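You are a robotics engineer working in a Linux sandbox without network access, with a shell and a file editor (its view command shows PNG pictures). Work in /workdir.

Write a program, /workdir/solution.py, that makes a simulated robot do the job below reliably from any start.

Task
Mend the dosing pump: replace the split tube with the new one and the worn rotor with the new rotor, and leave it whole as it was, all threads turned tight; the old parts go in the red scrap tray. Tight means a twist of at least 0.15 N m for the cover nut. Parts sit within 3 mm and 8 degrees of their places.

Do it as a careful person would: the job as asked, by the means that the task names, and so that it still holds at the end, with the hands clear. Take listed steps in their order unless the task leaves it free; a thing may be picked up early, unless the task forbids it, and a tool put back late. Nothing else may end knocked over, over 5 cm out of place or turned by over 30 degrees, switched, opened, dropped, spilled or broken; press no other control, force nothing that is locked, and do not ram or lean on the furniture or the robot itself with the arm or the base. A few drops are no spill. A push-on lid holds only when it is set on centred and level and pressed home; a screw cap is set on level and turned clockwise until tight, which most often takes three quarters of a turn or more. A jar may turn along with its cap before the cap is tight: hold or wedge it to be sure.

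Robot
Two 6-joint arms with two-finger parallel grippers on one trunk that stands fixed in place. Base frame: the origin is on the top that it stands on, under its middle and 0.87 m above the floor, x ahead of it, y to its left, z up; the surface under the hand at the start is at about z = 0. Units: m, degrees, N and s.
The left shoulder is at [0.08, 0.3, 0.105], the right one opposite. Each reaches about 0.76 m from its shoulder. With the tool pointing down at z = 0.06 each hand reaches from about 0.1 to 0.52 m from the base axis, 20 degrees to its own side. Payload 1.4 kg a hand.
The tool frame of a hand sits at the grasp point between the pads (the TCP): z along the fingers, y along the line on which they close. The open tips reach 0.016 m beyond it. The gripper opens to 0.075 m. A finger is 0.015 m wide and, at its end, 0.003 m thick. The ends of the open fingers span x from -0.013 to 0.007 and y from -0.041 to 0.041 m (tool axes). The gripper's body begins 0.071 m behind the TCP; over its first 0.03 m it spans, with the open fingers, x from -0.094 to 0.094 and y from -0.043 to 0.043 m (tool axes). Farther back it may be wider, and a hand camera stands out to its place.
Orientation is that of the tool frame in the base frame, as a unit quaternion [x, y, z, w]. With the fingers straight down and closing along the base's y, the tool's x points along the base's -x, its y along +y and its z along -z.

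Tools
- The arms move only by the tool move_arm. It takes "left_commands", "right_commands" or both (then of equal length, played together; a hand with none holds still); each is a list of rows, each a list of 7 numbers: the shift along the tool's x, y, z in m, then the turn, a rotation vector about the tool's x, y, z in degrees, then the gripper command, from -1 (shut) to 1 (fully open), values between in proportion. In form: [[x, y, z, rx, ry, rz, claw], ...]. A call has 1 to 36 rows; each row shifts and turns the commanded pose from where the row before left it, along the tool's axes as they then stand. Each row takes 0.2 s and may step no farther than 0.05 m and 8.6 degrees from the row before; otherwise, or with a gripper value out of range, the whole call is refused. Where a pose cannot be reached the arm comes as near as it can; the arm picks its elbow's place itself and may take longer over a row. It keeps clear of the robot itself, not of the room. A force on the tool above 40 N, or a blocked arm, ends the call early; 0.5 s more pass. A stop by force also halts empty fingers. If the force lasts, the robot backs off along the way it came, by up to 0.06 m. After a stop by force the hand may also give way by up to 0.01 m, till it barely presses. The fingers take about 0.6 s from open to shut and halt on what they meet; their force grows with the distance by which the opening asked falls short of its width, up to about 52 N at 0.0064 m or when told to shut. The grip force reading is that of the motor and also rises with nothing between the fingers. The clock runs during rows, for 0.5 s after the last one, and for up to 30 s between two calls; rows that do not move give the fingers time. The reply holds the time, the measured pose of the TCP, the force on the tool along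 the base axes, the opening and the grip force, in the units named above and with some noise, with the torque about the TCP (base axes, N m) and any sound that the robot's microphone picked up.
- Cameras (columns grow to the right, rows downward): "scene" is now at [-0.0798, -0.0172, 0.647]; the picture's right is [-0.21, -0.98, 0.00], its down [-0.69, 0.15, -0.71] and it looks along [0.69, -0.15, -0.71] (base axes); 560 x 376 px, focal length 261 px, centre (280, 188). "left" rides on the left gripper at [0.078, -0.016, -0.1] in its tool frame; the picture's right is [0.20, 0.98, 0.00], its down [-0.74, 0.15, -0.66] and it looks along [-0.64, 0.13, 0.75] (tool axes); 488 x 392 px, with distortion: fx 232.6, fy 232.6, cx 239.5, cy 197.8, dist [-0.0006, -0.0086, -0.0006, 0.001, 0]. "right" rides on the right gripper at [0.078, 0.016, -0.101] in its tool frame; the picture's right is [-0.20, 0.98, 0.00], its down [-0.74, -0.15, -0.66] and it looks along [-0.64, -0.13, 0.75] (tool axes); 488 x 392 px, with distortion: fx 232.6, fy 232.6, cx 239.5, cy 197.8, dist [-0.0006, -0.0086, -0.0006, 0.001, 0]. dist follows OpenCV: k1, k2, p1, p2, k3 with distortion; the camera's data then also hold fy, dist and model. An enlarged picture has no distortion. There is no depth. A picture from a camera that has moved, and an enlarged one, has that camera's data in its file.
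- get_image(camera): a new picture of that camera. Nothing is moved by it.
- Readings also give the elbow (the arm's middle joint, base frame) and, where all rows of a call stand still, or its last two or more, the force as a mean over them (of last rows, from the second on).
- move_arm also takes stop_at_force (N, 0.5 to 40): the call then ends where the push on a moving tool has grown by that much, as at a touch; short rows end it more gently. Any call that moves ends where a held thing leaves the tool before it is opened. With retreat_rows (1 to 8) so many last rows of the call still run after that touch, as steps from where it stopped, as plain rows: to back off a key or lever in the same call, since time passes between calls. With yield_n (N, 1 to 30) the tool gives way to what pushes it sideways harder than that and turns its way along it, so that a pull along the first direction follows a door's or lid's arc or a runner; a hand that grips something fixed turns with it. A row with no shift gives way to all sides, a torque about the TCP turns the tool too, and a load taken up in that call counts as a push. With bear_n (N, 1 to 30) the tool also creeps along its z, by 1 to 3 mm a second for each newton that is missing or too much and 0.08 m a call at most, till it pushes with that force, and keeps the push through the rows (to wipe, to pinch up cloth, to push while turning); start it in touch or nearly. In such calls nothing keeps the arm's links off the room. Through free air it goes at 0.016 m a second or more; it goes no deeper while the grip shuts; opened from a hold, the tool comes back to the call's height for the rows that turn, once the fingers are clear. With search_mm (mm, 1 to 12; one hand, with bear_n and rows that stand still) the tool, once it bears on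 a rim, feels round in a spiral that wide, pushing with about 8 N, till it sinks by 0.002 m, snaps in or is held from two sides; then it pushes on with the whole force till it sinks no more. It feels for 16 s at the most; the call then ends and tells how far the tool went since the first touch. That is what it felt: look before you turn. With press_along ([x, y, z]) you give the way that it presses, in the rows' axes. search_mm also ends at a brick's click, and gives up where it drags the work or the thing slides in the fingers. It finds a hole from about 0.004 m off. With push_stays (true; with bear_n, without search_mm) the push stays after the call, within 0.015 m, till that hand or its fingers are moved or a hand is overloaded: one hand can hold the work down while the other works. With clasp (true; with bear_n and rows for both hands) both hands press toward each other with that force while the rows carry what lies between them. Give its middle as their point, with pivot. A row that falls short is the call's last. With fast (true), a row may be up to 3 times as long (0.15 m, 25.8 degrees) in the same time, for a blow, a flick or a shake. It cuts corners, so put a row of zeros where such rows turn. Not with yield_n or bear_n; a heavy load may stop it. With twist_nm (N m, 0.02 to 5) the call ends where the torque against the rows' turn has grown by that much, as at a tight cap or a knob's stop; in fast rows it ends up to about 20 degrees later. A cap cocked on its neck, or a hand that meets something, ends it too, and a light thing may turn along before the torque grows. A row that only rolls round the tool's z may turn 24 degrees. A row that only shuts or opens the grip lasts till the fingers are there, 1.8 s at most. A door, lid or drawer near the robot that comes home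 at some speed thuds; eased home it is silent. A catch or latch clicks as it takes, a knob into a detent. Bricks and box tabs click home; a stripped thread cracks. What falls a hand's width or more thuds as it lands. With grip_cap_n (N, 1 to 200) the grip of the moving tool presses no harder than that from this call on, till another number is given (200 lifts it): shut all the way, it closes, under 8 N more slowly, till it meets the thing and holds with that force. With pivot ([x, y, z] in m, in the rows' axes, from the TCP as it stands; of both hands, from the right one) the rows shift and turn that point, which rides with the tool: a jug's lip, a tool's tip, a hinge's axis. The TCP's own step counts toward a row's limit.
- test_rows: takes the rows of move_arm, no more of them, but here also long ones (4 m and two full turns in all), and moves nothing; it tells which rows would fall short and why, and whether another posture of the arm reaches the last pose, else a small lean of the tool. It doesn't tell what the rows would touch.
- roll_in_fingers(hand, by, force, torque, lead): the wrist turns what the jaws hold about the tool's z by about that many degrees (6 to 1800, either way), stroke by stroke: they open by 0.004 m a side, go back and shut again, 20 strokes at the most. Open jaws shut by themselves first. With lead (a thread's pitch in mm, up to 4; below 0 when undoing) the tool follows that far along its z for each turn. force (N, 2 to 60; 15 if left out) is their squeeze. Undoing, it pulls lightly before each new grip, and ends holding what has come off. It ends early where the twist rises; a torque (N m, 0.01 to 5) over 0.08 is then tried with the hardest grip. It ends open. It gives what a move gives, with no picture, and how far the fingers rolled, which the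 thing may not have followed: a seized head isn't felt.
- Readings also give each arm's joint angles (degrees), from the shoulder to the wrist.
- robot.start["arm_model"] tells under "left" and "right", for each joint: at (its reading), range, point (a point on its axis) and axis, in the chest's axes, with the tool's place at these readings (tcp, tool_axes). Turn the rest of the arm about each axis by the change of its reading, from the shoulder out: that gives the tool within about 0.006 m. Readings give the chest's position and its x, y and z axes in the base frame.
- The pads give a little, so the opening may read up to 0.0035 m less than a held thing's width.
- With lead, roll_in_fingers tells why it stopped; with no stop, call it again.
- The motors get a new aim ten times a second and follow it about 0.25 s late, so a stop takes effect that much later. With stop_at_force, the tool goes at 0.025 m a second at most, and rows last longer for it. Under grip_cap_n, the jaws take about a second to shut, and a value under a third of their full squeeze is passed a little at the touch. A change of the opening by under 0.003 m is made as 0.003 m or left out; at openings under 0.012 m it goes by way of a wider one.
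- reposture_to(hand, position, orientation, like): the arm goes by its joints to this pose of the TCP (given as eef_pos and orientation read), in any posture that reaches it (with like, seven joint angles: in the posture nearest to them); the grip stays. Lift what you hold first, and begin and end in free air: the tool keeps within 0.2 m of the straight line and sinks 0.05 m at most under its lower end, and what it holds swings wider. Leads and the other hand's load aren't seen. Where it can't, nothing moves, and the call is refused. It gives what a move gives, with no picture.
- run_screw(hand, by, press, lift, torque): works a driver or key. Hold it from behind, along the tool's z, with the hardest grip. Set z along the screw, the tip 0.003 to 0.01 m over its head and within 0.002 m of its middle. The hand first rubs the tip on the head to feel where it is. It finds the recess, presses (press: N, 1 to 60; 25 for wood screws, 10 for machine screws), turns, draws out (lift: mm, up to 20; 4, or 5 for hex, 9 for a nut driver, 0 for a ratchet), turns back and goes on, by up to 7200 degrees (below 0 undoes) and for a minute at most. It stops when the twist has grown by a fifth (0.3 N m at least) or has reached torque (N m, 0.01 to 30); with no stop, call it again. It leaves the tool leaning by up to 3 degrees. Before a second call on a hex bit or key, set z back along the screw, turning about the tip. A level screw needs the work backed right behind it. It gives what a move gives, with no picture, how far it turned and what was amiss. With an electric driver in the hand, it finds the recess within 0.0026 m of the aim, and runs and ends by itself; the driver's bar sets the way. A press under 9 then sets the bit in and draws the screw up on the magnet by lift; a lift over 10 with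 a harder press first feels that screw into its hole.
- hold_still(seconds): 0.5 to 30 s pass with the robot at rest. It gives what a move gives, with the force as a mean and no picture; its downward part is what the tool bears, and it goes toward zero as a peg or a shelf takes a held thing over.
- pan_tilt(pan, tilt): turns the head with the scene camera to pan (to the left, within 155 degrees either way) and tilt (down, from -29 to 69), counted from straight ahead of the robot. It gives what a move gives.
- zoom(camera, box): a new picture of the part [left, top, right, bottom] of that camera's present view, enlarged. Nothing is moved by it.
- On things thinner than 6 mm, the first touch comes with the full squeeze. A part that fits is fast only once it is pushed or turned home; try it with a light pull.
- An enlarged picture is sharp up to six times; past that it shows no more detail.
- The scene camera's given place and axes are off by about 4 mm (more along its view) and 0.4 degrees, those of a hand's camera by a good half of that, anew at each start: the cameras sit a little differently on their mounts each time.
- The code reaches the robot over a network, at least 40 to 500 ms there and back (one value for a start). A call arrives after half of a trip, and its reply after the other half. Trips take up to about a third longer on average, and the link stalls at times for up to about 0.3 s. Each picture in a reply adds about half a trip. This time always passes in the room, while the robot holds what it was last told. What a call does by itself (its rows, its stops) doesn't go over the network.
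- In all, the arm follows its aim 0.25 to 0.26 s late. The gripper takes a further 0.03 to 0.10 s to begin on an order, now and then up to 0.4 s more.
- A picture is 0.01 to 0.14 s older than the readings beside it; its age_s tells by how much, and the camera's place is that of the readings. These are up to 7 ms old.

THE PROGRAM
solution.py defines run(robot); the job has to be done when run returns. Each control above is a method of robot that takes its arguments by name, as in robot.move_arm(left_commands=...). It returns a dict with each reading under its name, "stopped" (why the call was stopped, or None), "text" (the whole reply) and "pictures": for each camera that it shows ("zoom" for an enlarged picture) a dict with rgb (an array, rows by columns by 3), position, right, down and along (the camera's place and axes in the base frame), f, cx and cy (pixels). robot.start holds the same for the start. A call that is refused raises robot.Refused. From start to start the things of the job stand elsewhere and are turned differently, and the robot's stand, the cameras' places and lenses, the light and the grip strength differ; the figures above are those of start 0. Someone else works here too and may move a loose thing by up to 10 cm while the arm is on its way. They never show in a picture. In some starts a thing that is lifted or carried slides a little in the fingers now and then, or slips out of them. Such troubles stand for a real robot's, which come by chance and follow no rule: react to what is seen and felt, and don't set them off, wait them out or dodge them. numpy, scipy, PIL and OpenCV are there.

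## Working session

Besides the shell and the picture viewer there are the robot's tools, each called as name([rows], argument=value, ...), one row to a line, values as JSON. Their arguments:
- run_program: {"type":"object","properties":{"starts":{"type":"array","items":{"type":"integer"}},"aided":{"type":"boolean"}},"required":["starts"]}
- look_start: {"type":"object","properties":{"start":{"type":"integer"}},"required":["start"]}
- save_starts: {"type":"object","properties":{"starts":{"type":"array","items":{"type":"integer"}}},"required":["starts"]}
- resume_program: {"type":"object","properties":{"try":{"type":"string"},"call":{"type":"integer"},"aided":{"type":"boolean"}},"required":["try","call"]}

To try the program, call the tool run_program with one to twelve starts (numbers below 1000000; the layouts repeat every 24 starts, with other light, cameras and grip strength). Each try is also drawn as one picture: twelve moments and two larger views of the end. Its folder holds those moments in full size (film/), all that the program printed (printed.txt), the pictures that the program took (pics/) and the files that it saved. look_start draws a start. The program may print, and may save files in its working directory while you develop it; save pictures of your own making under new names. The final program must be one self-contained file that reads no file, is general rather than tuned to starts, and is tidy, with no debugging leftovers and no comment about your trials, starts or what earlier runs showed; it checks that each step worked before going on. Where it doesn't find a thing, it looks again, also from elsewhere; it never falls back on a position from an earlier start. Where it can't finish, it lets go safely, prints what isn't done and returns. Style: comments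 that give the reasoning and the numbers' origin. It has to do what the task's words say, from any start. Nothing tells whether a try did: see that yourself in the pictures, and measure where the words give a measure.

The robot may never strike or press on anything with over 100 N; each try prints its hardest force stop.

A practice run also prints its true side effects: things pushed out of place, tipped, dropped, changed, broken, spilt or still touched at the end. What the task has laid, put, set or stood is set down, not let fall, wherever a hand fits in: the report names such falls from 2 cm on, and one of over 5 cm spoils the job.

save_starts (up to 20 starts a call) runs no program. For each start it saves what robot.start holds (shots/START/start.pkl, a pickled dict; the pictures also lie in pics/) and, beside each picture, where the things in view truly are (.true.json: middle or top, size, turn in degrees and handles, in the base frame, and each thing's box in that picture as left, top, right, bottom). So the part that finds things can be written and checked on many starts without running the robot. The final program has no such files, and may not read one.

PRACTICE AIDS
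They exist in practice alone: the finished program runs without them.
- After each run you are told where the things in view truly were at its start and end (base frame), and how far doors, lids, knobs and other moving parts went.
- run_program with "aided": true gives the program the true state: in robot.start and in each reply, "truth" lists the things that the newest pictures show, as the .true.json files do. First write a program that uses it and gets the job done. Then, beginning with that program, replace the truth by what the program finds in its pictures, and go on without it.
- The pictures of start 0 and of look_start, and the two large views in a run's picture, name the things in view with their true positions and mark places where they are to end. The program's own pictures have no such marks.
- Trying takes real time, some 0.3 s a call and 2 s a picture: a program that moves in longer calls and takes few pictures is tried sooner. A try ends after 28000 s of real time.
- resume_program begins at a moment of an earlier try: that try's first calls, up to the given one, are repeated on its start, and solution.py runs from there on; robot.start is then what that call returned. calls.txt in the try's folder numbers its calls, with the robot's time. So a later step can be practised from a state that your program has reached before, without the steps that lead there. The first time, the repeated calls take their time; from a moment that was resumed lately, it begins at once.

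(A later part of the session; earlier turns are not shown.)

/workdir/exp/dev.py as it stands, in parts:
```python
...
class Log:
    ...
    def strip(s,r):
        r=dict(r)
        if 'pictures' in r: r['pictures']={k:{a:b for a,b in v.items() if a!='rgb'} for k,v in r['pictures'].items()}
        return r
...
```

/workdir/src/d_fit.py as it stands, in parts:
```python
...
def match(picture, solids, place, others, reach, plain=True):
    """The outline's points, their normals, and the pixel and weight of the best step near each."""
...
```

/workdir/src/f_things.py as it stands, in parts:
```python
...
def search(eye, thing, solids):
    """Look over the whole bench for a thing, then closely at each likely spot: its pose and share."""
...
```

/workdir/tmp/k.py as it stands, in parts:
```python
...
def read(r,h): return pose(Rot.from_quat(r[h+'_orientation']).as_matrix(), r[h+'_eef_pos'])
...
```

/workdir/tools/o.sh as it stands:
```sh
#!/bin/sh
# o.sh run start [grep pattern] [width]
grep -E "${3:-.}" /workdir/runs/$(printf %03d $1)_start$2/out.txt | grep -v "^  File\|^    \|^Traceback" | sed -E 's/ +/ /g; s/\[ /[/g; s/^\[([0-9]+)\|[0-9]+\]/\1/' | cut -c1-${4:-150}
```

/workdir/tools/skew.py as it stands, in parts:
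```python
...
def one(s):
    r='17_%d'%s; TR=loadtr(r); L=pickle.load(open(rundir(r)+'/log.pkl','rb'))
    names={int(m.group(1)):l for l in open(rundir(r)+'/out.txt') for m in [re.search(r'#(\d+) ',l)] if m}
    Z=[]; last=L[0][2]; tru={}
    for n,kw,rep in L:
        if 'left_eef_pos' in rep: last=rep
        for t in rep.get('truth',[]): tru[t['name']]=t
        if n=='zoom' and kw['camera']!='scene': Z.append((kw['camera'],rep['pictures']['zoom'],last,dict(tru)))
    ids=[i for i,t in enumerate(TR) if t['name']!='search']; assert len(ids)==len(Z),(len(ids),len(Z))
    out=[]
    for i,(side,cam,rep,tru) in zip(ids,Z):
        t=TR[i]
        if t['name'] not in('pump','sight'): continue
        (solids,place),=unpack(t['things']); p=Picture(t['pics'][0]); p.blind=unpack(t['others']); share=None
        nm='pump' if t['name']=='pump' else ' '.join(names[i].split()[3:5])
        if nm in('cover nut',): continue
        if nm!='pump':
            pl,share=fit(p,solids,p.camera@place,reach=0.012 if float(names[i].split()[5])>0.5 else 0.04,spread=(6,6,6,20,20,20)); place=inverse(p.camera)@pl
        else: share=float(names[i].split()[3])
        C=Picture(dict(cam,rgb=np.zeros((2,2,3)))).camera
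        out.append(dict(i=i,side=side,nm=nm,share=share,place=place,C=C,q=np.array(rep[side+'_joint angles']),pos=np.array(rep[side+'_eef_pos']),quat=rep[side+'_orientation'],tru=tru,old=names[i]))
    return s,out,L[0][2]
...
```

run_program(starts=[48,25,50,27,52,53,30,31,32,57,34,35], aided=true)

```text
start 48: the program ran to its end; ended at 852 s after 638 calls; force stops 0; side effects: none; picture: runs/021_start48/film.png
truly, at the start (base frame, m): dosing pump middle [0.334, -0.061, 0.051], turned -63.0 degrees; new tube middle [0.363, 0.189, 0.021], turned -17.0 degrees; new rotor middle [0.267, 0.274, 0.016], turned -123.0 degrees; pump cover middle [0.344, -0.056, 0.069], turned -63.0 degrees; cover nut middle [0.34, -0.058, 0.1], turned -63.0 degrees; split tube middle [0.325, -0.066, 0.063], turned -63.0 degrees; worn rotor middle [0.34, -0.058, 0.058], turned -63.0 degrees; red scrap tray top [0.435, -0.29, 0.004], turned -107.0 degrees; scrap tray middle [0.435, -0.29, 0.016], turned -107.0 degrees; spares tray middle [0.347, 0.194, 0.006], turned -91.0 degrees; pump leaflet middle [0.772, 0.038, 0.133], turned -103.0 degrees
truly, at the end (base frame, m): dosing pump middle [0.334, -0.061, 0.051], turned -63.0 degrees; new tube middle [0.326, -0.066, 0.063], turned -63.0 degrees; new rotor middle [0.34, -0.058, 0.058], turned 117.0 degrees; pump cover middle [0.344, -0.056, 0.069], turned -63.0 degrees; cover nut middle [0.34, -0.058, 0.1], turned -143.0 degrees; split tube middle [0.426, -0.288, 0.021], turned -17.0 degrees; worn rotor middle [0.491, -0.31, 0.016], turned 73.0 degrees; red scrap tray top [0.435, -0.29, 0.004], turned -107.0 degrees; scrap tray middle [0.435, -0.29, 0.016], turned -107.0 degrees; spares tray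 middle [0.347, 0.194, 0.006], turned -91.0 degrees

start 25: the program ran to its end; ended at 801 s after 701 calls; force stops 0; side effects: none; picture: runs/021_start25/film.png
truly, at the start (base frame, m): dosing pump middle [0.364, -0.018, 0.051], turned -105.0 degrees; new tube middle [0.391, 0.214, 0.021], turned 144.0 degrees; new rotor middle [0.268, 0.255, 0.016], turned -53.0 degrees; pump cover middle [0.374, -0.02, 0.069], turned -105.0 degrees; cover nut middle [0.37, -0.019, 0.1], turned -105.0 degrees; split tube middle [0.354, -0.015, 0.063], turned -105.0 degrees; worn rotor middle [0.37, -0.019, 0.058], turned -105.0 degrees; red scrap tray top [0.399, -0.257, 0.004], turned -88.0 degrees; scrap tray middle [0.399, -0.257, 0.016], turned -88.0 degrees; spares tray middle [0.381, 0.252, 0.006], turned -97.0 degrees; pump leaflet middle [0.753, 0.066, 0.133], turned -108.0 degrees
truly, at the end (base frame, m): dosing pump middle [0.364, -0.018, 0.051], turned -105.0 degrees; new tube middle [0.355, -0.015, 0.063], turned -105.0 degrees; new rotor middle [0.37, -0.02, 0.058], turned -105.0 degrees; pump cover middle [0.375, -0.02, 0.069], turned -105.0 degrees; cover nut middle [0.37, -0.019, 0.1], turned -157.0 degrees; split tube middle [0.387, -0.263, 0.021], turned -178.0 degrees; worn rotor middle [0.46, -0.264, 0.016], turned 93.0 degrees; red scrap tray top [0.399, -0.257, 0.004], turned -88.0 degrees; spares tray middle [0.381, 0.251, 0.006], turned -97.0 degrees; scrap tray middle [0.399, -0.257, 0.016], turned -88.0 degrees

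start 50: the program ran to its end; ended at 795 s after 608 calls; force stops 0; side effects: none; picture: runs/021_start50/film.png
truly, at the start (base frame, m): dosing pump middle [0.311, -0.075, 0.051], turned -60.0 degrees; new tube middle [0.297, 0.185, 0.021], turned 11.0 degrees; new rotor middle [0.393, 0.165, 0.016], turned 39.0 degrees; pump cover middle [0.32, -0.069, 0.069], turned -60.0 degrees; cover nut middle [0.316, -0.072, 0.1], turned -60.0 degrees; split tube middle [0.302, -0.08, 0.063], turned -60.0 degrees; worn rotor middle [0.316, -0.072, 0.058], turned -60.0 degrees; red scrap tray top [0.468, -0.304, 0.004], turned -83.0 degrees; scrap tray middle [0.468, -0.304, 0.016], turned -83.0 degrees; spares tray middle [0.334, 0.211, 0.006], turned -94.0 degrees; pump leaflet middle [0.782, -0.102, 0.133], turned -78.0 degrees
truly, at the end (base frame, m): dosing pump middle [0.311, -0.074, 0.051], turned -60.0 degrees; new tube middle [0.303, -0.079, 0.063], turned -60.0 degrees; new rotor middle [0.316, -0.071, 0.058], turned -60.0 degrees; pump cover middle [0.32, -0.069, 0.069], turned -60.0 degrees; cover nut middle [0.317, -0.071, 0.1], turned -24.0 degrees; split tube middle [0.5, -0.302, 0.021], turned -83.0 degrees; worn rotor middle [0.409, -0.308, 0.016], turned 97.0 degrees; red scrap tray top [0.469, -0.304, 0.004], turned -83.0 degrees; spares tray middle [0.334, 0.211, 0.006], turned -94.0 degrees; scrap tray middle [0.469, -0.304, 0.016], turned -83.0 degrees

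start 27: the program ran to its end; ended at 717 s after 578 calls; force stops 0; side effects: none; picture: runs/021_start27/film.png
truly, at the start (base frame, m): dosing pump middle [0.364, -0.062, 0.051], turned -93.0 degrees; new tube middle [0.391, 0.171, 0.021], turned 32.0 degrees; new rotor middle [0.422, 0.291, 0.016], turned 155.0 degrees; pump cover middle [0.374, -0.063, 0.069], turned -93.0 degrees; cover nut middle [0.37, -0.063, 0.1], turned -93.0 degrees; split tube middle [0.353, -0.062, 0.063], turned -93.0 degrees; worn rotor middle [0.37, -0.063, 0.058], turned -93.0 degrees; red scrap tray top [0.436, -0.287, 0.004], turned -88.0 degrees; scrap tray middle [0.436, -0.287, 0.016], turned -88.0 degrees; spares tray middle [0.346, 0.201, 0.006], turned -98.0 degrees; pump leaflet middle [0.698, 0.022, 0.133], turned -95.0 degrees
truly, at the end (base frame, m): dosing pump middle [0.363, -0.062, 0.051], turned -93.0 degrees; new tube middle [0.354, -0.061, 0.063], turned -93.0 degrees; new rotor middle [0.369, -0.062, 0.058], turned 86.0 degrees; pump cover middle [0.374, -0.062, 0.069], turned -94.0 degrees; cover nut middle [0.369, -0.063, 0.1], turned -38.0 degrees; split tube middle [0.418, -0.293, 0.021], turned -178.0 degrees; worn rotor middle [0.495, -0.29, 0.016], turned 93.0 degrees; red scrap tray top [0.436, -0.287, 0.004], turned -88.0 degrees; scrap tray middle [0.436, -0.287, 0.016], turned -88.0 degrees; spares tray middle [0.346, 0.201, 0.006], turned -98.0 degrees

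start 52: the program ran to its end; ended at 488 s after 398 calls; force stops 0; side effects: none; picture: runs/021_start52/film.png
truly, at the start (base frame, m): dosing pump middle [0.275, -0.027, 0.051], turned -119.0 degrees; new tube middle [0.376, 0.24, 0.021], turned 33.0 degrees; new rotor middle [0.282, 0.341, 0.016], turned 8.0 degrees; pump cover middle [0.284, -0.033, 0.069], turned -119.0 degrees; cover nut middle [0.28, -0.03, 0.1], turned -119.0 degrees; split tube middle [0.266, -0.022, 0.063], turned -119.0 degrees; worn rotor middle [0.28, -0.03, 0.058], turned -119.0 degrees; red scrap tray top [0.389, -0.263, 0.004], turned -79.0 degrees; scrap tray middle [0.389, -0.263, 0.016], turned -79.0 degrees; spares tray middle [0.31, 0.241, 0.006], turned -81.0 degrees; pump leaflet middle [0.756, -0.059, 0.133], turned -72.0 degrees
truly, at the end (base frame, m): dosing pump middle [0.275, -0.027, 0.051], turned -119.0 degrees; new tube middle [0.267, -0.023, 0.063], turned -119.0 degrees; new rotor middle [0.281, -0.03, 0.058], turned 61.0 degrees; pump cover middle [0.285, -0.032, 0.069], turned -119.0 degrees; cover nut middle [0.246, -0.17, 0.009], turned -113.0 degrees; split tube middle [0.373, -0.266, 0.021], turned -169.0 degrees; worn rotor middle [0.447, -0.253, 0.016], turned 101.0 degrees; red scrap tray top [0.389, -0.263, 0.004], turned -79.0 degrees; spares tray middle [0.31, 0.241, 0.006], turned -81.0 degrees; scrap tray middle [0.389, -0.263, 0.016], turned -79.0 degrees

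start 53: the program ran to its end; ended at 776 s after 579 calls; force stops 0; side effects: none; picture: runs/021_start53/film.png
truly, at the start (base frame, m): dosing pump middle [0.222, -0.012, 0.051], turned -112.0 degrees; new tube middle [0.429, 0.31, 0.021], turned -176.0 degrees; new rotor middle [0.27, 0.202, 0.016], turned -55.0 degrees; pump cover middle [0.232, -0.016, 0.069], turned -112.0 degrees; cover nut middle [0.228, -0.014, 0.1], turned -112.0 degrees; split tube middle [0.213, -0.008, 0.063], turned -112.0 degrees; worn rotor middle [0.228, -0.014, 0.058], turned -112.0 degrees; red scrap tray top [0.486, -0.152, 0.004], turned -67.0 degrees; spares tray middle [0.335, 0.248, 0.006], turned -90.0 degrees; scrap tray middle [0.486, -0.152, 0.016], turned -67.0 degrees; pump leaflet middle [0.748, 0.1, 0.133], turned -94.0 degrees
truly, at the end (base frame, m): dosing pump middle [0.222, -0.012, 0.051], turned -112.0 degrees; new tube middle [0.213, -0.008, 0.063], turned -112.0 degrees; new rotor middle [0.228, -0.015, 0.058], turned -112.0 degrees; pump cover middle [0.232, -0.016, 0.069], turned -112.0 degrees; cover nut middle [0.228, -0.014, 0.1], turned -20.0 degrees; split tube middle [0.513, -0.143, 0.021], turned -67.0 degrees; worn rotor middle [0.43, -0.177, 0.016], turned 112.0 degrees; red scrap tray top [0.486, -0.152, 0.004], turned -67.0 degrees; spares tray middle [0.335, 0.248, 0.006], turned -90.0 degrees; scrap tray middle [0.486, -0.152, 0.016], turned -67.0 degrees

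start 30: the program ran to its end; ended at 728 s after 523 calls; force stops 0; side effects: none; picture: runs/021_start30/film.png
truly, at the start (base frame, m): dosing pump middle [0.311, -0.062, 0.051], turned -87.0 degrees; new tube middle [0.331, 0.256, 0.021], turned -89.0 degrees; new rotor middle [0.331, 0.173, 0.016], turned -143.0 degrees; pump cover middle [0.322, -0.061, 0.069], turned -87.0 degrees; cover nut middle [0.317, -0.061, 0.1], turned -87.0 degrees; split tube middle [0.301, -0.062, 0.063], turned -87.0 degrees; worn rotor middle [0.317, -0.061, 0.058], turned -87.0 degrees; red scrap tray top [0.455, -0.285, 0.004], turned -102.0 degrees; scrap tray middle [0.455, -0.285, 0.016], turned -102.0 degrees; spares tray middle [0.298, 0.193, 0.006], turned -89.0 degrees; pump leaflet middle [0.723, 0.034, 0.133], turned -89.0 degrees
truly, at the end (base frame, m): dosing pump middle [0.311, -0.062, 0.051], turned -87.0 degrees; new tube middle [0.302, -0.062, 0.063], turned -87.0 degrees; new rotor middle [0.318, -0.061, 0.058], turned 93.0 degrees; pump cover middle [0.322, -0.061, 0.069], turned -87.0 degrees; cover nut middle [0.317, -0.061, 0.1], turned -40.0 degrees; split tube middle [0.487, -0.294, 0.021], turned -103.0 degrees; worn rotor middle [0.397, -0.277, 0.016], turned 78.0 degrees; red scrap tray top [0.455, -0.285, 0.004], turned -102.0 degrees; scrap tray middle [0.455, -0.285, 0.016], turned -102.0 degrees; spares tray middle [0.298, 0.193, 0.006], turned -89.0 degrees

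start 31: the program ran to its end; ended at 742 s after 547 calls; force stops 0; side effects: none; picture: runs/021_start31/film.png
truly, at the start (base frame, m): dosing pump middle [0.224, -0.065, 0.051], turned -55.0 degrees; new tube middle [0.399, 0.257, 0.021], turned 65.0 degrees; new rotor middle [0.286, 0.168, 0.016], turned -136.0 degrees; pump cover middle [0.233, -0.059, 0.069], turned -55.0 degrees; cover nut middle [0.229, -0.062, 0.1], turned -55.0 degrees; split tube middle [0.216, -0.071, 0.063], turned -55.0 degrees; worn rotor middle [0.229, -0.062, 0.058], turned -55.0 degrees; red scrap tray top [0.415, -0.283, 0.004], turned -94.0 degrees; scrap tray middle [0.415, -0.283, 0.016], turned -94.0 degrees; spares tray middle [0.368, 0.212, 0.006], turned -91.0 degrees; pump leaflet middle [0.669, -0.135, 0.133], turned -89.0 degrees
truly, at the end (base frame, m): dosing pump middle [0.224, -0.065, 0.051], turned -55.0 degrees; new tube middle [0.216, -0.071, 0.063], turned -55.0 degrees; new rotor middle [0.229, -0.062, 0.058], turned 125.0 degrees; pump cover middle [0.233, -0.059, 0.069], turned -55.0 degrees; cover nut middle [0.229, -0.061, 0.1], turned -3.0 degrees; split tube middle [0.4, -0.284, 0.021], turned -4.0 degrees; worn rotor middle [0.474, -0.288, 0.016], turned 86.0 degrees; red scrap tray top [0.415, -0.283, 0.004], turned -94.0 degrees; spares tray middle [0.368, 0.212, 0.006], turned -91.0 degrees; scrap tray middle [0.415, -0.283, 0.016], turned -94.0 degrees

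start 32: the program ran to its end; ended at 939 s after 638 calls; force stops 0; side effects: none; picture: runs/021_start32/film.png
truly, at the start (base frame, m): dosing pump middle [0.279, -0.047, 0.051], turned -79.0 degrees; new tube middle [0.417, 0.203, 0.021], turned -135.0 degrees; new rotor middle [0.291, 0.249, 0.016], turned -109.0 degrees; pump cover middle [0.289, -0.045, 0.069], turned -79.0 degrees; cover nut middle [0.285, -0.046, 0.1], turned -79.0 degrees; split tube middle [0.269, -0.049, 0.063], turned -79.0 degrees; worn rotor middle [0.285, -0.046, 0.058], turned -79.0 degrees; red scrap tray top [0.432, -0.296, 0.004], turned -91.0 degrees; scrap tray middle [0.432, -0.296, 0.016], turned -91.0 degrees; spares tray middle [0.358, 0.22, 0.006], turned -91.0 degrees; pump leaflet middle [0.7, 0.027, 0.133], turned -96.0 degrees
truly, at the end (base frame, m): dosing pump middle [0.279, -0.047, 0.051], turned -79.0 degrees; new tube middle [0.269, -0.049, 0.063], turned -79.0 degrees; new rotor middle [0.285, -0.046, 0.058], turned 101.0 degrees; pump cover middle [0.29, -0.045, 0.069], turned -79.0 degrees; cover nut middle [0.285, -0.046, 0.1], turned -21.0 degrees; split tube middle [0.418, -0.297, 0.021], turned 179.0 degrees; worn rotor middle [0.492, -0.3, 0.016], turned 88.0 degrees; red scrap tray top [0.432, -0.296, 0.004], turned -91.0 degrees; scrap tray middle [0.432, -0.296, 0.016], turned -91.0 degrees; spares tray middle [0.358, 0.22, 0.006], turned -91.0 degrees

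start 57: the program ran to its end; ended at 790 s after 496 calls; force stops 0; side effects: none; picture: runs/021_start57/film.png
truly, at the start (base frame, m): dosing pump middle [0.224, 0.004, 0.051], turned -106.0 degrees; new tube middle [0.359, 0.225, 0.021], turned -13.0 degrees; new rotor middle [0.252, 0.258, 0.016], turned 68.0 degrees; pump cover middle [0.234, 0.001, 0.069], turned -106.0 degrees; cover nut middle [0.229, 0.002, 0.1], turned -106.0 degrees; split tube middle [0.214, 0.007, 0.063], turned -106.0 degrees; worn rotor middle [0.229, 0.002, 0.058], turned -106.0 degrees; red scrap tray top [0.355, -0.255, 0.004], turned -96.0 degrees; spares tray middle [0.369, 0.257, 0.006], turned -93.0 degrees; scrap tray middle [0.355, -0.255, 0.016], turned -96.0 degrees; pump leaflet middle [0.749, 0.041, 0.133], turned -69.0 degrees
truly, at the end (base frame, m): dosing pump middle [0.223, 0.004, 0.051], turned -106.0 degrees; new tube middle [0.214, 0.007, 0.063], turned -106.0 degrees; new rotor middle [0.23, 0.003, 0.058], turned -106.0 degrees; pump cover middle [0.234, 0.001, 0.069], turned -106.0 degrees; cover nut middle [0.229, 0.002, 0.1], turned -26.0 degrees; split tube middle [0.34, -0.26, 0.021], turned 175.0 degrees; worn rotor middle [0.414, -0.268, 0.016], turned 85.0 degrees; red scrap tray top [0.352, -0.261, 0.004], turned -95.0 degrees; spares tray middle [0.369, 0.257, 0.006], turned -93.0 degrees; scrap tray middle [0.352, -0.261, 0.016], turned -95.0 degrees

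start 34: the program ran to its end; ended at 948 s after 855 calls; force stops 0; side effects: none; picture: runs/021_start34/film.png
truly, at the start (base frame, m): dosing pump middle [0.391, -0.026, 0.051], turned -70.0 degrees; new tube middle [0.349, 0.217, 0.021], turned 57.0 degrees; new rotor middle [0.477, 0.201, 0.016], turned 110.0 degrees; pump cover middle [0.401, -0.022, 0.069], turned -70.0 degrees; cover nut middle [0.396, -0.023, 0.1], turned -70.0 degrees; split tube middle [0.381, -0.029, 0.063], turned -70.0 degrees; worn rotor middle [0.396, -0.023, 0.058], turned -70.0 degrees; red scrap tray top [0.345, -0.255, 0.004], turned -79.0 degrees; spares tray middle [0.378, 0.231, 0.006], turned -84.0 degrees; scrap tray middle [0.345, -0.255, 0.016], turned -79.0 degrees; pump leaflet middle [0.717, 0.068, 0.133], turned -101.0 degrees
truly, at the end (base frame, m): dosing pump middle [0.391, -0.025, 0.051], turned -70.0 degrees; new tube middle [0.382, -0.028, 0.063], turned -70.0 degrees; new rotor middle [0.397, -0.023, 0.058], turned 110.0 degrees; pump cover middle [0.401, -0.022, 0.069], turned -69.0 degrees; cover nut middle [0.397, -0.023, 0.1], turned -159.0 degrees; split tube middle [0.331, -0.257, 0.021], turned -169.0 degrees; worn rotor middle [0.41, -0.243, 0.016], turned 101.0 degrees; red scrap tray top [0.345, -0.255, 0.004], turned -79.0 degrees; scrap tray middle [0.345, -0.255, 0.016], turned -79.0 degrees; spares tray middle [0.378, 0.231, 0.006], turned -84.0 degrees

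start 35: the program ran to its end; ended at 725 s after 599 calls; force stops 0; side effects: none; picture: runs/021_start35/film.png
truly, at the start (base frame, m): dosing pump middle [0.278, -0.076, 0.051], turned -86.0 degrees; new tube middle [0.469, 0.175, 0.021], turned -163.0 degrees; new rotor middle [0.385, 0.299, 0.016], turned -13.0 degrees; pump cover middle [0.288, -0.075, 0.069], turned -86.0 degrees; cover nut middle [0.284, -0.075, 0.1], turned -86.0 degrees; split tube middle [0.267, -0.077, 0.063], turned -86.0 degrees; worn rotor middle [0.284, -0.075, 0.058], turned -86.0 degrees; red scrap tray top [0.353, -0.316, 0.004], turned -96.0 degrees; scrap tray middle [0.353, -0.316, 0.016], turned -96.0 degrees; spares tray middle [0.376, 0.196, 0.006], turned -89.0 degrees; pump leaflet middle [0.714, 0.038, 0.133], turned -102.0 degrees
truly, at the end (base frame, m): dosing pump middle [0.273, -0.072, 0.051], turned -90.0 degrees; new tube middle [0.263, -0.072, 0.063], turned -90.0 degrees; new rotor middle [0.279, -0.072, 0.058], turned -90.0 degrees; pump cover middle [0.284, -0.071, 0.069], turned -90.0 degrees; cover nut middle [0.279, -0.072, 0.1], turned 45.0 degrees; split tube middle [0.335, -0.316, 0.021], turned 174.0 degrees; worn rotor middle [0.413, -0.324, 0.016], turned 84.0 degrees; red scrap tray top [0.353, -0.316, 0.004], turned -96.0 degrees; scrap tray middle [0.353, -0.316, 0.016], turned -96.0 degrees; spares tray middle [0.376, 0.196, 0.006], turned -89.0 degrees
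```

```bash
cd /workdir; cat > tools/sum.py <<'P'
#!/usr/bin/env python3
"""sum.py run : one compact report per start"""
import re,glob,sys,numpy as np
for d in sorted(glob.glob('/workdir/runs/%03d_start*'%int(sys.argv[1])),key=lambda d:int(d.split('start')[1])):
    L=[re.sub(r' +',' ',l).replace('[ ','[') for l in open(d+'/out.txt').read().split('\n')]; out=[]; cur=''; peak=0; catches=[]; low={}; cin=0; tw=0; stops=0
    for l in L:
        t=l.split('|')[0][1:]; b=l.split('] ',1)[-1].strip()
        if b.startswith('plan'):
            cur=b.split()[2]
            if b.endswith('False'): out.append('via '+cur)
        m=re.match(r'sink (\d+)',b)
        if m: peak=max(peak,int(m.group(1)))
        if b.startswith(('sunk','CAUGHT')):
            if peak>3: catches.append('%s>%d:%d'%(cur,float(b.split()[1])*1000,peak))
            peak=0
        m=re.match(r'(pump|(?:sight|load|seated) \w+ \w+) ([\d.]+) \[(.*?)\]',b)
        if m:
            v=np.array(m.group(3).split(),float); k=m.group(1); sh=float(m.group(2))
            if sh<0.62: low[k]=min(low.get(k,1),round(sh,2))
            if k.startswith('load') and (np.linalg.norm(v[:3])>3.5 or np.linalg.norm(v[3:])>3): out.append('%s SLID %s %s'%(t,k[5:],m.group(3)))
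            if k.startswith('seated') and (np.linalg.norm(v[:3])>2 or np.linalg.norm(v[3:])>3): out.append('%s %s %s'%(t,k,m.group(3)))
        if b.startswith('cinch'): cin+=1; tw=float(b.split()[1])
        if re.match('MISSED|CRASH|LOST|CAUGHT|NOT|Not',b): out.append(t+' '+b[:130])
        if b.startswith('call'):
            if 'torque grew' in b: stops+=1
            else: out.append(t+' '+b[:110])
    print(d.split('start')[1],'| catches',' '.join(catches),'| low',low or '','| stops',stops,'cinch',cin,'%.2f'%tw)
    for o in out[:int(sys.argv[2]) if len(sys.argv)>2 else 7]: print('     ',o)
P
python3 tools/sum.py 21
```

```text
25 | catches tube>0:20 cover>18:7 cover>0:7 nut>6:35 nut>6:25 | low  | stops 1 cinch 4 0.48
      via tube
      608 CAUGHT 0.006 0.0138
      608 MISSED None start_thread < move None
      652 call 618 move_arm right hand out of reach, approached as far as the arm can: row 2 (row 2: joint 4 at its end 
      794 seated cover nut -0.2 -2.1 1.6 -0.6 0.5 0.1
27 | catches nut>6:35 | low {'sight new tube': 0.08} | stops 1 cinch 5 0.47
      293 MISSED new tube sight < reach_round < move < put_in ([0.328, 0.221, 0.021], 33.0, 0)
      427 seated new rotor -2. -1.5 -1.6 -3.4 2.2 -0.5
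      546 CAUGHT 0.006 0.0114
      546 MISSED None start_thread < move None
30 | catches nut>6:25 | low  | stops 1 cinch 7 0.47
      580 call 453 move_arm right hand out of reach, approached as far as the arm can: row 1 (row 1: joint 4 at its end 
31 | catches cover>18:8 cover>0:4 | low  | stops 1 cinch 5 0.53
      312 call 213 move_arm left hand out of reach, approached as far as the arm can: row 1 (row 1: joint 4 at its end (
      312 call 214 move_arm left hand out of reach, approached as far as the arm can: row 1 (row 1: joint 4 at its end (
      457 seated new rotor 1.3 1.1 -1.3 2.9 -1.5 -0.2
32 | catches rotor>0:5 cover>0:35 cover>0:35 | low  | stops 1 cinch 5 0.45
      621 CAUGHT 0.0 0.0128
      621 MISSED None insert < move < put_in None
      692 CAUGHT 0.0 0.013
      692 MISSED None insert < move < put_in None
      792 call 576 move_arm right hand out of reach, approached as far as the arm can: row 1 (row 1: joint 4 at its end 
34 | catches cover>0:35 cover>0:35 nut>6:35 nut>6:35 nut>6:35 nut>6:25 | low  | stops 1 cinch 8 0.53
      429 seated new rotor -1.4 -1.1 -1.1 -2.5 1.8 -0.3
      513 CAUGHT 0.0 0.0125
      513 MISSED None insert < move < put_in None
      569 CAUGHT 0.0 0.0134
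      569 MISSED None insert < move < put_in None
      660 CAUGHT 0.006 0.013
      660 MISSED None start_thread < move None
35 | catches rotor>0:4 nut>6:32 | low  | stops 1 cinch 6 0.60
      409 seated new rotor -1.5 -0.9 -1.3 -1.9 1.6 -0.3
      441 SLID pump cover 0.4 -6. -7.6 -11. -0.4 -0.7
      496 MISSED cover nut reach_round < move ([0.199, -0.202, 0.009], -82.0, 0)
48 | catches tube>0:35 tube>0:9 | low  | stops 1 cinch 6 0.56
      462 CAUGHT 0.0 0.0065
      462 MISSED None insert < move < put_in None
      512 MISSED None reach_round < move < put_in None
      568 seated new rotor 1.3 1.1 -1.5 2.5 -1.4 -0.2
50 | catches rotor>0:29 nut>6:35 nut>6:15 | low  | stops 1 cinch 4 0.49
      327 SLID new tube 0.2 0. -3.8 -0.1 -0.5 -0. 
      599 CAUGHT 0.006 0.0117
      599 MISSED None start_thread < move None
52 | catches  | low  | stops 0 cinch 0 0.00
      478 MISSED cover nut reach_round < move ([0.246, -0.17, 0.009], -113.0, 0)
      486 CRASH find:854 < attempt:1296 < main:1403 < run:1375 Trouble('the cover nut is not to be found')
53 | catches cover>0:15 | low  | stops 1 cinch 6 0.57
      427 seated new rotor -2.2 -1.9 -2.6 -3.8 2.2 0. 
      427 MISSED None check_seated < insert < move < put_in None
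      460 SLID new rotor 0.8 0.7 3.5 2.3 -1.3 -0.3
      496 seated new rotor 1.1 -1.8 -2.1 -4. -1.5 0.4
57 | catches  | low {'sight new rotor': 0.12} | stops 2 cinch 11 0.52
      430 MISSED new rotor sight < reach_round < move < put_in ([0.282, 0.188, 0.016], 64.0, 0)
      497 seated new rotor 0.5 1.3 -1.2 2.9 -1.3 -0.1
      625 call 420 move_arm right hand out of reach, approached as far as the arm can: row 1 (row 1: joint 4 at its end 
      627 call 422 move_arm right hand out of reach, approached as far as the arm can: row 1 (row 1: joint 4 at its end 
      628 call 423 move_arm right hand out of reach, approached as far as the arm can: row 1 (row 1: joint 4 at its end 
      633 call 428 move_arm right hand out of reach, approached as far as the arm can: row 1 (row 1: joint 4 at its end 
```

```bash
cd /workdir && tools/o.sh 21 34 "sink|line up|CAUGHT|sunk|plan|load" 110 | sed -n '/plan cover nut right [-0-9]* [0-9]* \[3[89]/,$p' | awk 'NR<10 || (NR<45 && NR%3==0)' ; echo; tools/o.sh 21 32 "sink|line up|CAUGHT|sunk|plan|load" 110 | awk '$1>570 && $1<625' | awk 'NR<14 || NR%3==0'; tools/o.sh 21 52 . 200 | tail -14
```

```text
598 plan cover nut right 0 16 [390.1 -11.4 90.3 0.2 0.1 -29.5] True
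623 load cover nut 0.8995 [0.4 0.3 0. 0.2 0.2 0. ]
623 line up 0.017 [2.8 -2.8 19.7 -1.3 -0.1 -0.2]
627 load cover nut 0.892 [-0. 0. 0. 0.1 0. 0. ]
627 line up 0.017 [0.3 0. 16.8 0.1 -0.6 -0.2]
631 sink 0 [-0.9 0.3 13. 0.2 0.1 -0.4] [-0.12 0.88] [3.2 2.4 2.9]
632 sink 0 [-0.1 0.5 12.5 -0.2 -0. -0.3] [0.37 1.27] [1.1 0.7 2. ]
633 sink 1 [-0.1 0.5 12.4 -0.2 -0. -0.3] [1.22 1.49] [-0.1 -0.1 0.4]
634 sink 2 [-0.4 0.1 12.3 0. -0.1 -0.4] [1.62 2.1 ] [0. -0.7 0.4]
636 sink 5 [0.6 -0.6 12.7 -0.3 -0.1 -0.3] [-0.53 2.15] [0.7 0.7 2.9]
638 sink 8 [-0.2 -0.8 12.5 -1. -0.2 -0.4] [-2.29 -0.91] [1.4 0.7 3. ]
641 sink 11 [0.2 -0.7 12.5 -0.8 -0.2 -0.4] [-0.83 0.61] [-0.8 -1.1 0.2]
643 sink 14 [0.8 -0.6 12.7 -1. -0.3 -0.4] [-4.06 -0.98] [0.9 0.4 2.9]
646 sink 17 [-1.3 0.3 12.4 -1. -0.2 -0.4] [-1.02 -0.64] [-1.4 -1.7 0.1]
648 sink 20 [1.4 -0. 12.4 -0.1 -0. -0.4] [1.39 2.88] [-0.3 -1.7 0.2]
651 sink 23 [-0.8 -0.4 12.4 -0.9 -0.2 -0.4] [-1.42 -1.2 ] [0.5 0.7 2.8]
653 sink 26 [-0.8 -0.7 12.3 -0.4 -0.1 -0.4] [1.21 0.85] [-1. -1.2 1.6]
655 sink 29 [1.7 -0.2 12.8 -0.8 -0.2 -0.5] [-1.3 1.05] [2.7 1.6 5.5]
658 sink 32 [-1.2 -0.4 12.5 -1.5 -0.3 -0.3] [-1.37 -3.18] [-0.6 1.7 2.8]
660 sink 35 [0.9 -0.4 12.4 -0.6 -0.2 -0.2] [1.31 2.06] [-1.4 -0.9 0.8]

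571 sink 0 [0.3 -0.6 24.3 -0.3 -0.2 -0. ] [0.48 -0.19] [-1.7 -1.4 -0.8]
572 sink 0 [-0.3 -0.2 22.1 -0.1 -0.1 0. ] [0.65 -0.51] [0.1 0.4 2. ]
573 sink 0 [-0.7 -0.8 19.3 -0.1 -0.1 0.1] [1.41 -1.14] [0.8 0.2 0.2]
573 sunk 0.018 0
573 load pump cover 0.8827 [-0.1 -0.1 0.1 0. 0.1 0. ]
573 line up 0.018 [-0.1 -0.1 19.3 -0.2 0.1 -0.1]
581 sink 0 [-0.4 0.2 16.6 0.2 -0.1 -0.2] [0.14 -0.56] [-0.1 0.7 -0.1]
582 sink 0 [-0.3 0.3 15.1 0.2 -0.1 -0.2] [0.17 -1.03] [-0.5 0.3 -0.1]
583 sink 0 [0.1 0.4 12.8 0.2 -0. -0.2] [0.01 -0.99] [0.1 -0.5 0.6]
584 sink 0 [-0.2 0.2 12.6 0.4 0.1 -0.2] [0.15 -1.15] [0.6 0.1 0.9]
585 sink 1 [-0. 0.4 12.5 0.4 0.1 -0.2] [0.42 -1.33] [-0.5 0.8 0.6]
586 sink 2 [0.1 0.6 12.5 0.4 0.1 -0.3] [0.71 -1.07] [-0.5 0.6 2.1]
587 sink 3 [-0.1 0.4 12.5 0.4 0.1 -0.2] [1.01 -0.54] [-0.4 -0.9 1.6]
589 sink 5 [-0.5 0.3 12.8 0.4 0.1 -0.1] [0.52 -0.44] [1.5 -1.5 1. ]
592 sink 8 [-0.1 0.6 12.5 0.7 0.4 -0.3] [-0.67 -2.31] [-0.1 0.2 2.2]
595 sink 11 [-0.3 0.7 12.7 0.7 0.3 -0.3] [1.08 -0.01] [-1.5 -1.4 1.7]
598 sink 14 [-0.8 0.1 12.6 0.7 0.2 -0.1] [-0.41 -0.4 ] [0.2 0.2 3.3]
602 sink 17 [0.4 1.5 12.3 1. 0.5 -0.3] [0.15 -2.84] [1. 0.5 2.9]
605 sink 20 [-0.8 0.4 12.8 0.6 0.4 -0. ] [0.81 0.96] [-0.7 -0.9 0.2]
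608 sink 23 [-0.6 0.7 12.6 1.2 0.5 -0. ] [-1.16 -2.07] [0.4 0.8 3.7]
611 sink 26 [0.3 1.3 12.3 1. 0.6 -0.1] [1.63 -0.69] [-0.9 -1.1 2.3]
614 sink 29 [-1.1 0.1 12.7 0.7 0.1 0.1] [-0.35 1.38] [0.7 -1.6 3.4]
617 sink 32 [-0. 1. 12.4 1.3 0.6 -0. ] [-0.33 -3.68] [0.1 0.7 4.5]
621 sink 35 [-0.5 0.6 12.6 0.6 0.4 0.1] [2.87 1.41] [-1.4 -2. 2.7]
464 seated pump cover 0.9677 [-0.6 0.4 0.1 0.6 0.9 -0.5] ([0.285, -0.033, 0.069], -119.0, 0) ([0.275, -0.027, 0.051], -119.0, 0)
464 === STEP 8 put the nut on after call 381
464 plan cover nut right 0 0 [278. -28.5 91.4 -0.3 -0. -58.9] True
473 #79 look 0.69
473 sight cover nut 0.6923 [-1.6 2.2 0.5 0. -0.5 1.1]
475 #80 look 0.73
475 sight cover nut 0.7283 [0.2 1.5 0. -0.3 0.3 1.2]
478 MISSED cover nut reach_round < move ([0.246, -0.17, 0.009], -113.0, 0)
486 #81 search cover nut 1 0.28 ([0.199, -0.042, 0.011], 1) ([0.246, -0.17, 0.009], -113.0, 0)
486 #82 search cover nut 1 0.28 ([0.199, -0.042, 0.011], 1) ([0.246, -0.17, 0.009], -113.0, 0)
486 #83 search cover nut 1 0.28 ([0.199, -0.042, 0.011], 1) ([0.246, -0.17, 0.009], -113.0, 0)
486 #84 search cover nut 1 0.28 ([0.199, -0.042, 0.011], 1) ([0.246, -0.17, 0.009], -113.0, 0)
486 CRASH find:854 < attempt:1296 < main:1403 < run:1375 Trouble('the cover nut is not to be found')
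486 real 704 cpu 41
```

```bash
cd /workdir && for p in "new tube" "new rotor" "pump cover" "cover nut"; do echo "$p"; for s in 25 27 30 31 32 34 35 48 50 52 53 57; do tools/o.sh 21 $s "seated $p|plan $p" 200 | tail -2 | python3 -c "
import sys,re
L=sys.stdin.read().split('\n')
if 'seated' in L[1]: print('  $s',' '.join(L[0].split()[4:7]),re.search(r'[\d.]+ \[.*?\]',L[1]).group(0),end=' |')"; done; echo; done; tools/o.sh 21 32 "look|load" 80 | awk '$1>560 && $1<576'
```

```text
new tube
  25 left 90 12 0.9596 [-0.3 -0.1 0.1 0. 0.1 0.2] |  27 left 0 18 0.9299 [-0.5 0.3 -0.2 0.3 -0.2 0.3] |  30 left 0 12 0.9385 [-0.5 0.1 -0.1 0.2 -0.1 0.2] |  31 left 0 12 0.9291 [0.1 0.2 -0.2 0.4 0.1 0. ] |  32 left 90 18 0.9861 [0. 0. -0. -0. 0. -0.] |  34 left 0 12 0.9556 [-0.4 0.1 -0.2 0.2 -0.2 0.3] |  35 left 90 18 0.8978 [-0. -0.1 -0. -0.1 0.1 -0. ] |  48 left 0 18 0.9449 [0. 0.3 -0.7 0.5 0.2 0. ] |  50 left 0 18 0.9437 [-0.5 0. 0.1 0.2 -0.1 -0. ] |  52 left 0 6 0.936 [0.1 0.2 0.1 0.4 0.4 0. ] |  53 left 90 0 0.9577 [-0.2 -0. -0.1 -0. 0.1 0.2] |  57 left 0 0 0.9395 [-0.8 0.1 0. 0.1 -0.2 0.2] |
new rotor
  25 left -180 18 0.7225 [-1.2 -1.2 -0.6 -2.3 1. -0.2] |  27 left -180 24 0.7401 [-2. -1.5 -1.6 -3.4 2.2 -0.5] |  30 left 0 18 0.7294 [-0.5 0.1 0.5 0.5 0.1 0.1] |  31 left 0 6 0.7839 [1.3 1.1 -1.3 2.9 -1.5 -0.2] |  32 left 0 12 0.8162 [-0.1 -0.1 0.4 0.7 0.2 -0.4] |  34 left -180 18 0.7697 [-1.4 -1.1 -1.1 -2.5 1.8 -0.3] |  35 left -180 12 0.7597 [-1.5 -0.9 -1.3 -1.9 1.6 -0.3] |  48 left 0 12 0.7569 [1.3 1.1 -1.5 2.5 -1.4 -0.2] |  50 left 0 12 0.7874 [0.9 1. -1.2 2.3 -1.5 -0.6] |  52 left 0 0 0.8066 [0.6 0.9 -0.4 2.2 -0.7 -0.3] |  53 right 0 0 0.7973 [1.1 -1.8 -2.1 -4. -1.5 0.4] |  57 left 0 0 0.8003 [0.5 1.3 -1.2 2.9 -1.3 -0.1] |
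pump cover
  25 right 90 24 0.9032 [-0. 0.1 -0.1 0.4 0.1 0.1] |  27 right 90 12 0.9001 [-0.2 -0.8 0.7 0.6 0.4 -0.2] |  30 right 70 12 0.9549 [-0. 0.1 -0.1 0.1 0.1 -0.1] |  31 right 90 6 0.9624 [0.2 0.3 -0.3 0.3 -0.3 -0.1] |  32 right -270 12 0.8907 [0.1 -1.1 1.1 -0.9 -0.3 -0.2] |  34 right 89 18 0.9207 [0. 0.8 -0.9 0.5 0. -0.1] |  35 right 90 0 0.9501 [0.3 0.5 -0.4 0.4 -0.1 -0.3] |  48 right 90 18 0.9458 [0.4 -0.1 -0. 0.1 -0.5 -0.3] |  50 right 90 18 0.8801 [-0.3 0.3 -0.3 0.2 0.2 -0.1] |  52 right -70 0 0.9677 [-0.6 0.4 0.1 0.6 0.9 -0.5] |  53 right 90 0 0.9108 [0.1 0.2 -0.5 0. 0.3 -0. ] |  57 right -250 12 0.9589 [-0.3 0. -0.1 0.2 0.5 0.5] |
cover nut
  25 right 0 20 0.7878 [-0.2 -2.1 1.6 -0.6 0.5 0.1] |  27 right 0 4 0.7176 [1.1 0.5 1.1 0.5 -0.4 -0.3] |  30 right 0 0 0.6709 [0.8 -0. 0.7 0.4 -0.2 0.3] |  31 right 0 0 0.7153 [0.9 -0.2 1.1 0.4 -0.5 -0.1] |  32 right 0 0 0.6885 [1. -0.4 1. 1. -0.2 -0.2] |  34 right 0 16 0.8279 [1. -2.2 1.7 -0.2 -0.7 -0.2] |  35 right 0 0 0.691 [1.2 -0.1 1. 0.5 0. -0.1] |  48 right 0 4 0.7387 [0.6 -0.4 1.3 0.1 -1.1 0.3] |  50 right 0 0 0.7285 [1.2 -0.3 1.1 0.2 -0.7 -0.3] |  53 right 0 0 0.7057 [0.3 0.8 0.9 0.6 -0. 0.4] |  57 right 0 0 0.6913 [0.1 0.4 0.6 0.7 0. 0.1] |
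562 #65 look 0.85
562 #66 look 0.88
562 load pump cover 0.8781 [-0. 0. 0. 0. -0. 0.]
573 #67 look 0.86
573 #68 look 0.88
573 load pump cover 0.8827 [-0.1 -0.1 0.1 0. 0.1 0. ]
```

```bash
cd /workdir; ls; wc -l src/*.py exp/*.py tools/*; cat tools/mk.sh
```

```text
exp
old
pics
runs
shots
solution.py
src
start0
tmp
tools
    64 src/a_geom.py
    71 src/b_solids.py
    73 src/c_models.py
   231 src/d_fit.py
   220 src/e_arm.py
   105 src/f_things.py
   575 src/g_job.py
    40 exp/base.py
    40 exp/dev.py
    27 exp/e1.py
    14 exp/e2.py
    11 exp/e3.py
    11 exp/e4.py
    25 exp/e5.py
    16 exp/e6.py
    74 exp/e7.py
    11 exp/e8.py
    28 exp/kin.py
    11 exp/lk.py
    25 exp/main.py
    36 exp/mv.py
    10 tools/bb.py
    20 tools/d1.py
    40 tools/d2.py
    34 tools/d3.py
    24 tools/d3b.py
    20 tools/d3c.py
    20 tools/d4.py
    26 tools/d5.py
    11 tools/d6.py
    26 tools/dims.py
    22 tools/em.py
     7 tools/lf.py
    10 tools/mk.sh
    16 tools/mont.py
    25 tools/nutd.py
     3 tools/o.sh
    21 tools/off.py
    12 tools/p25.py
    30 tools/pics.py
    19 tools/reach.py
    16 tools/refit.py
    27 tools/skew.py
    12 tools/skew2.py
    28 tools/sum.py
    21 tools/tr.py
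  2208 total
#!/bin/sh
# mk.sh [RUN_START step] : dev build, optionally resuming at a step
cd /workdir
if [ -n "$1" ]; then python3 - "$1" "$2" > tmp/resume.py <<'P'
import sys,glob,base64,pickle
r,s=sys.argv[1].split('_'); d=f'/workdir/runs/{int(r):03d}_start{s}'; b=open(f'{d}/state{sys.argv[2]}.pkl','rb').read()
print('import base64; RESUME=_pk.loads(base64.b64decode(%r))'%base64.b64encode(b)); print('try',d.split('/')[-1],'call',pickle.loads(b)['calls'],file=sys.stderr)
P
else echo "RESUME=None" > tmp/resume.py; fi
cat src/[a-z]_*.py exp/dev.py tmp/resume.py ${MAIN:-exp/main.py} > solution.py; python3 -c "import ast;ast.parse(open('solution.py').read())"
```

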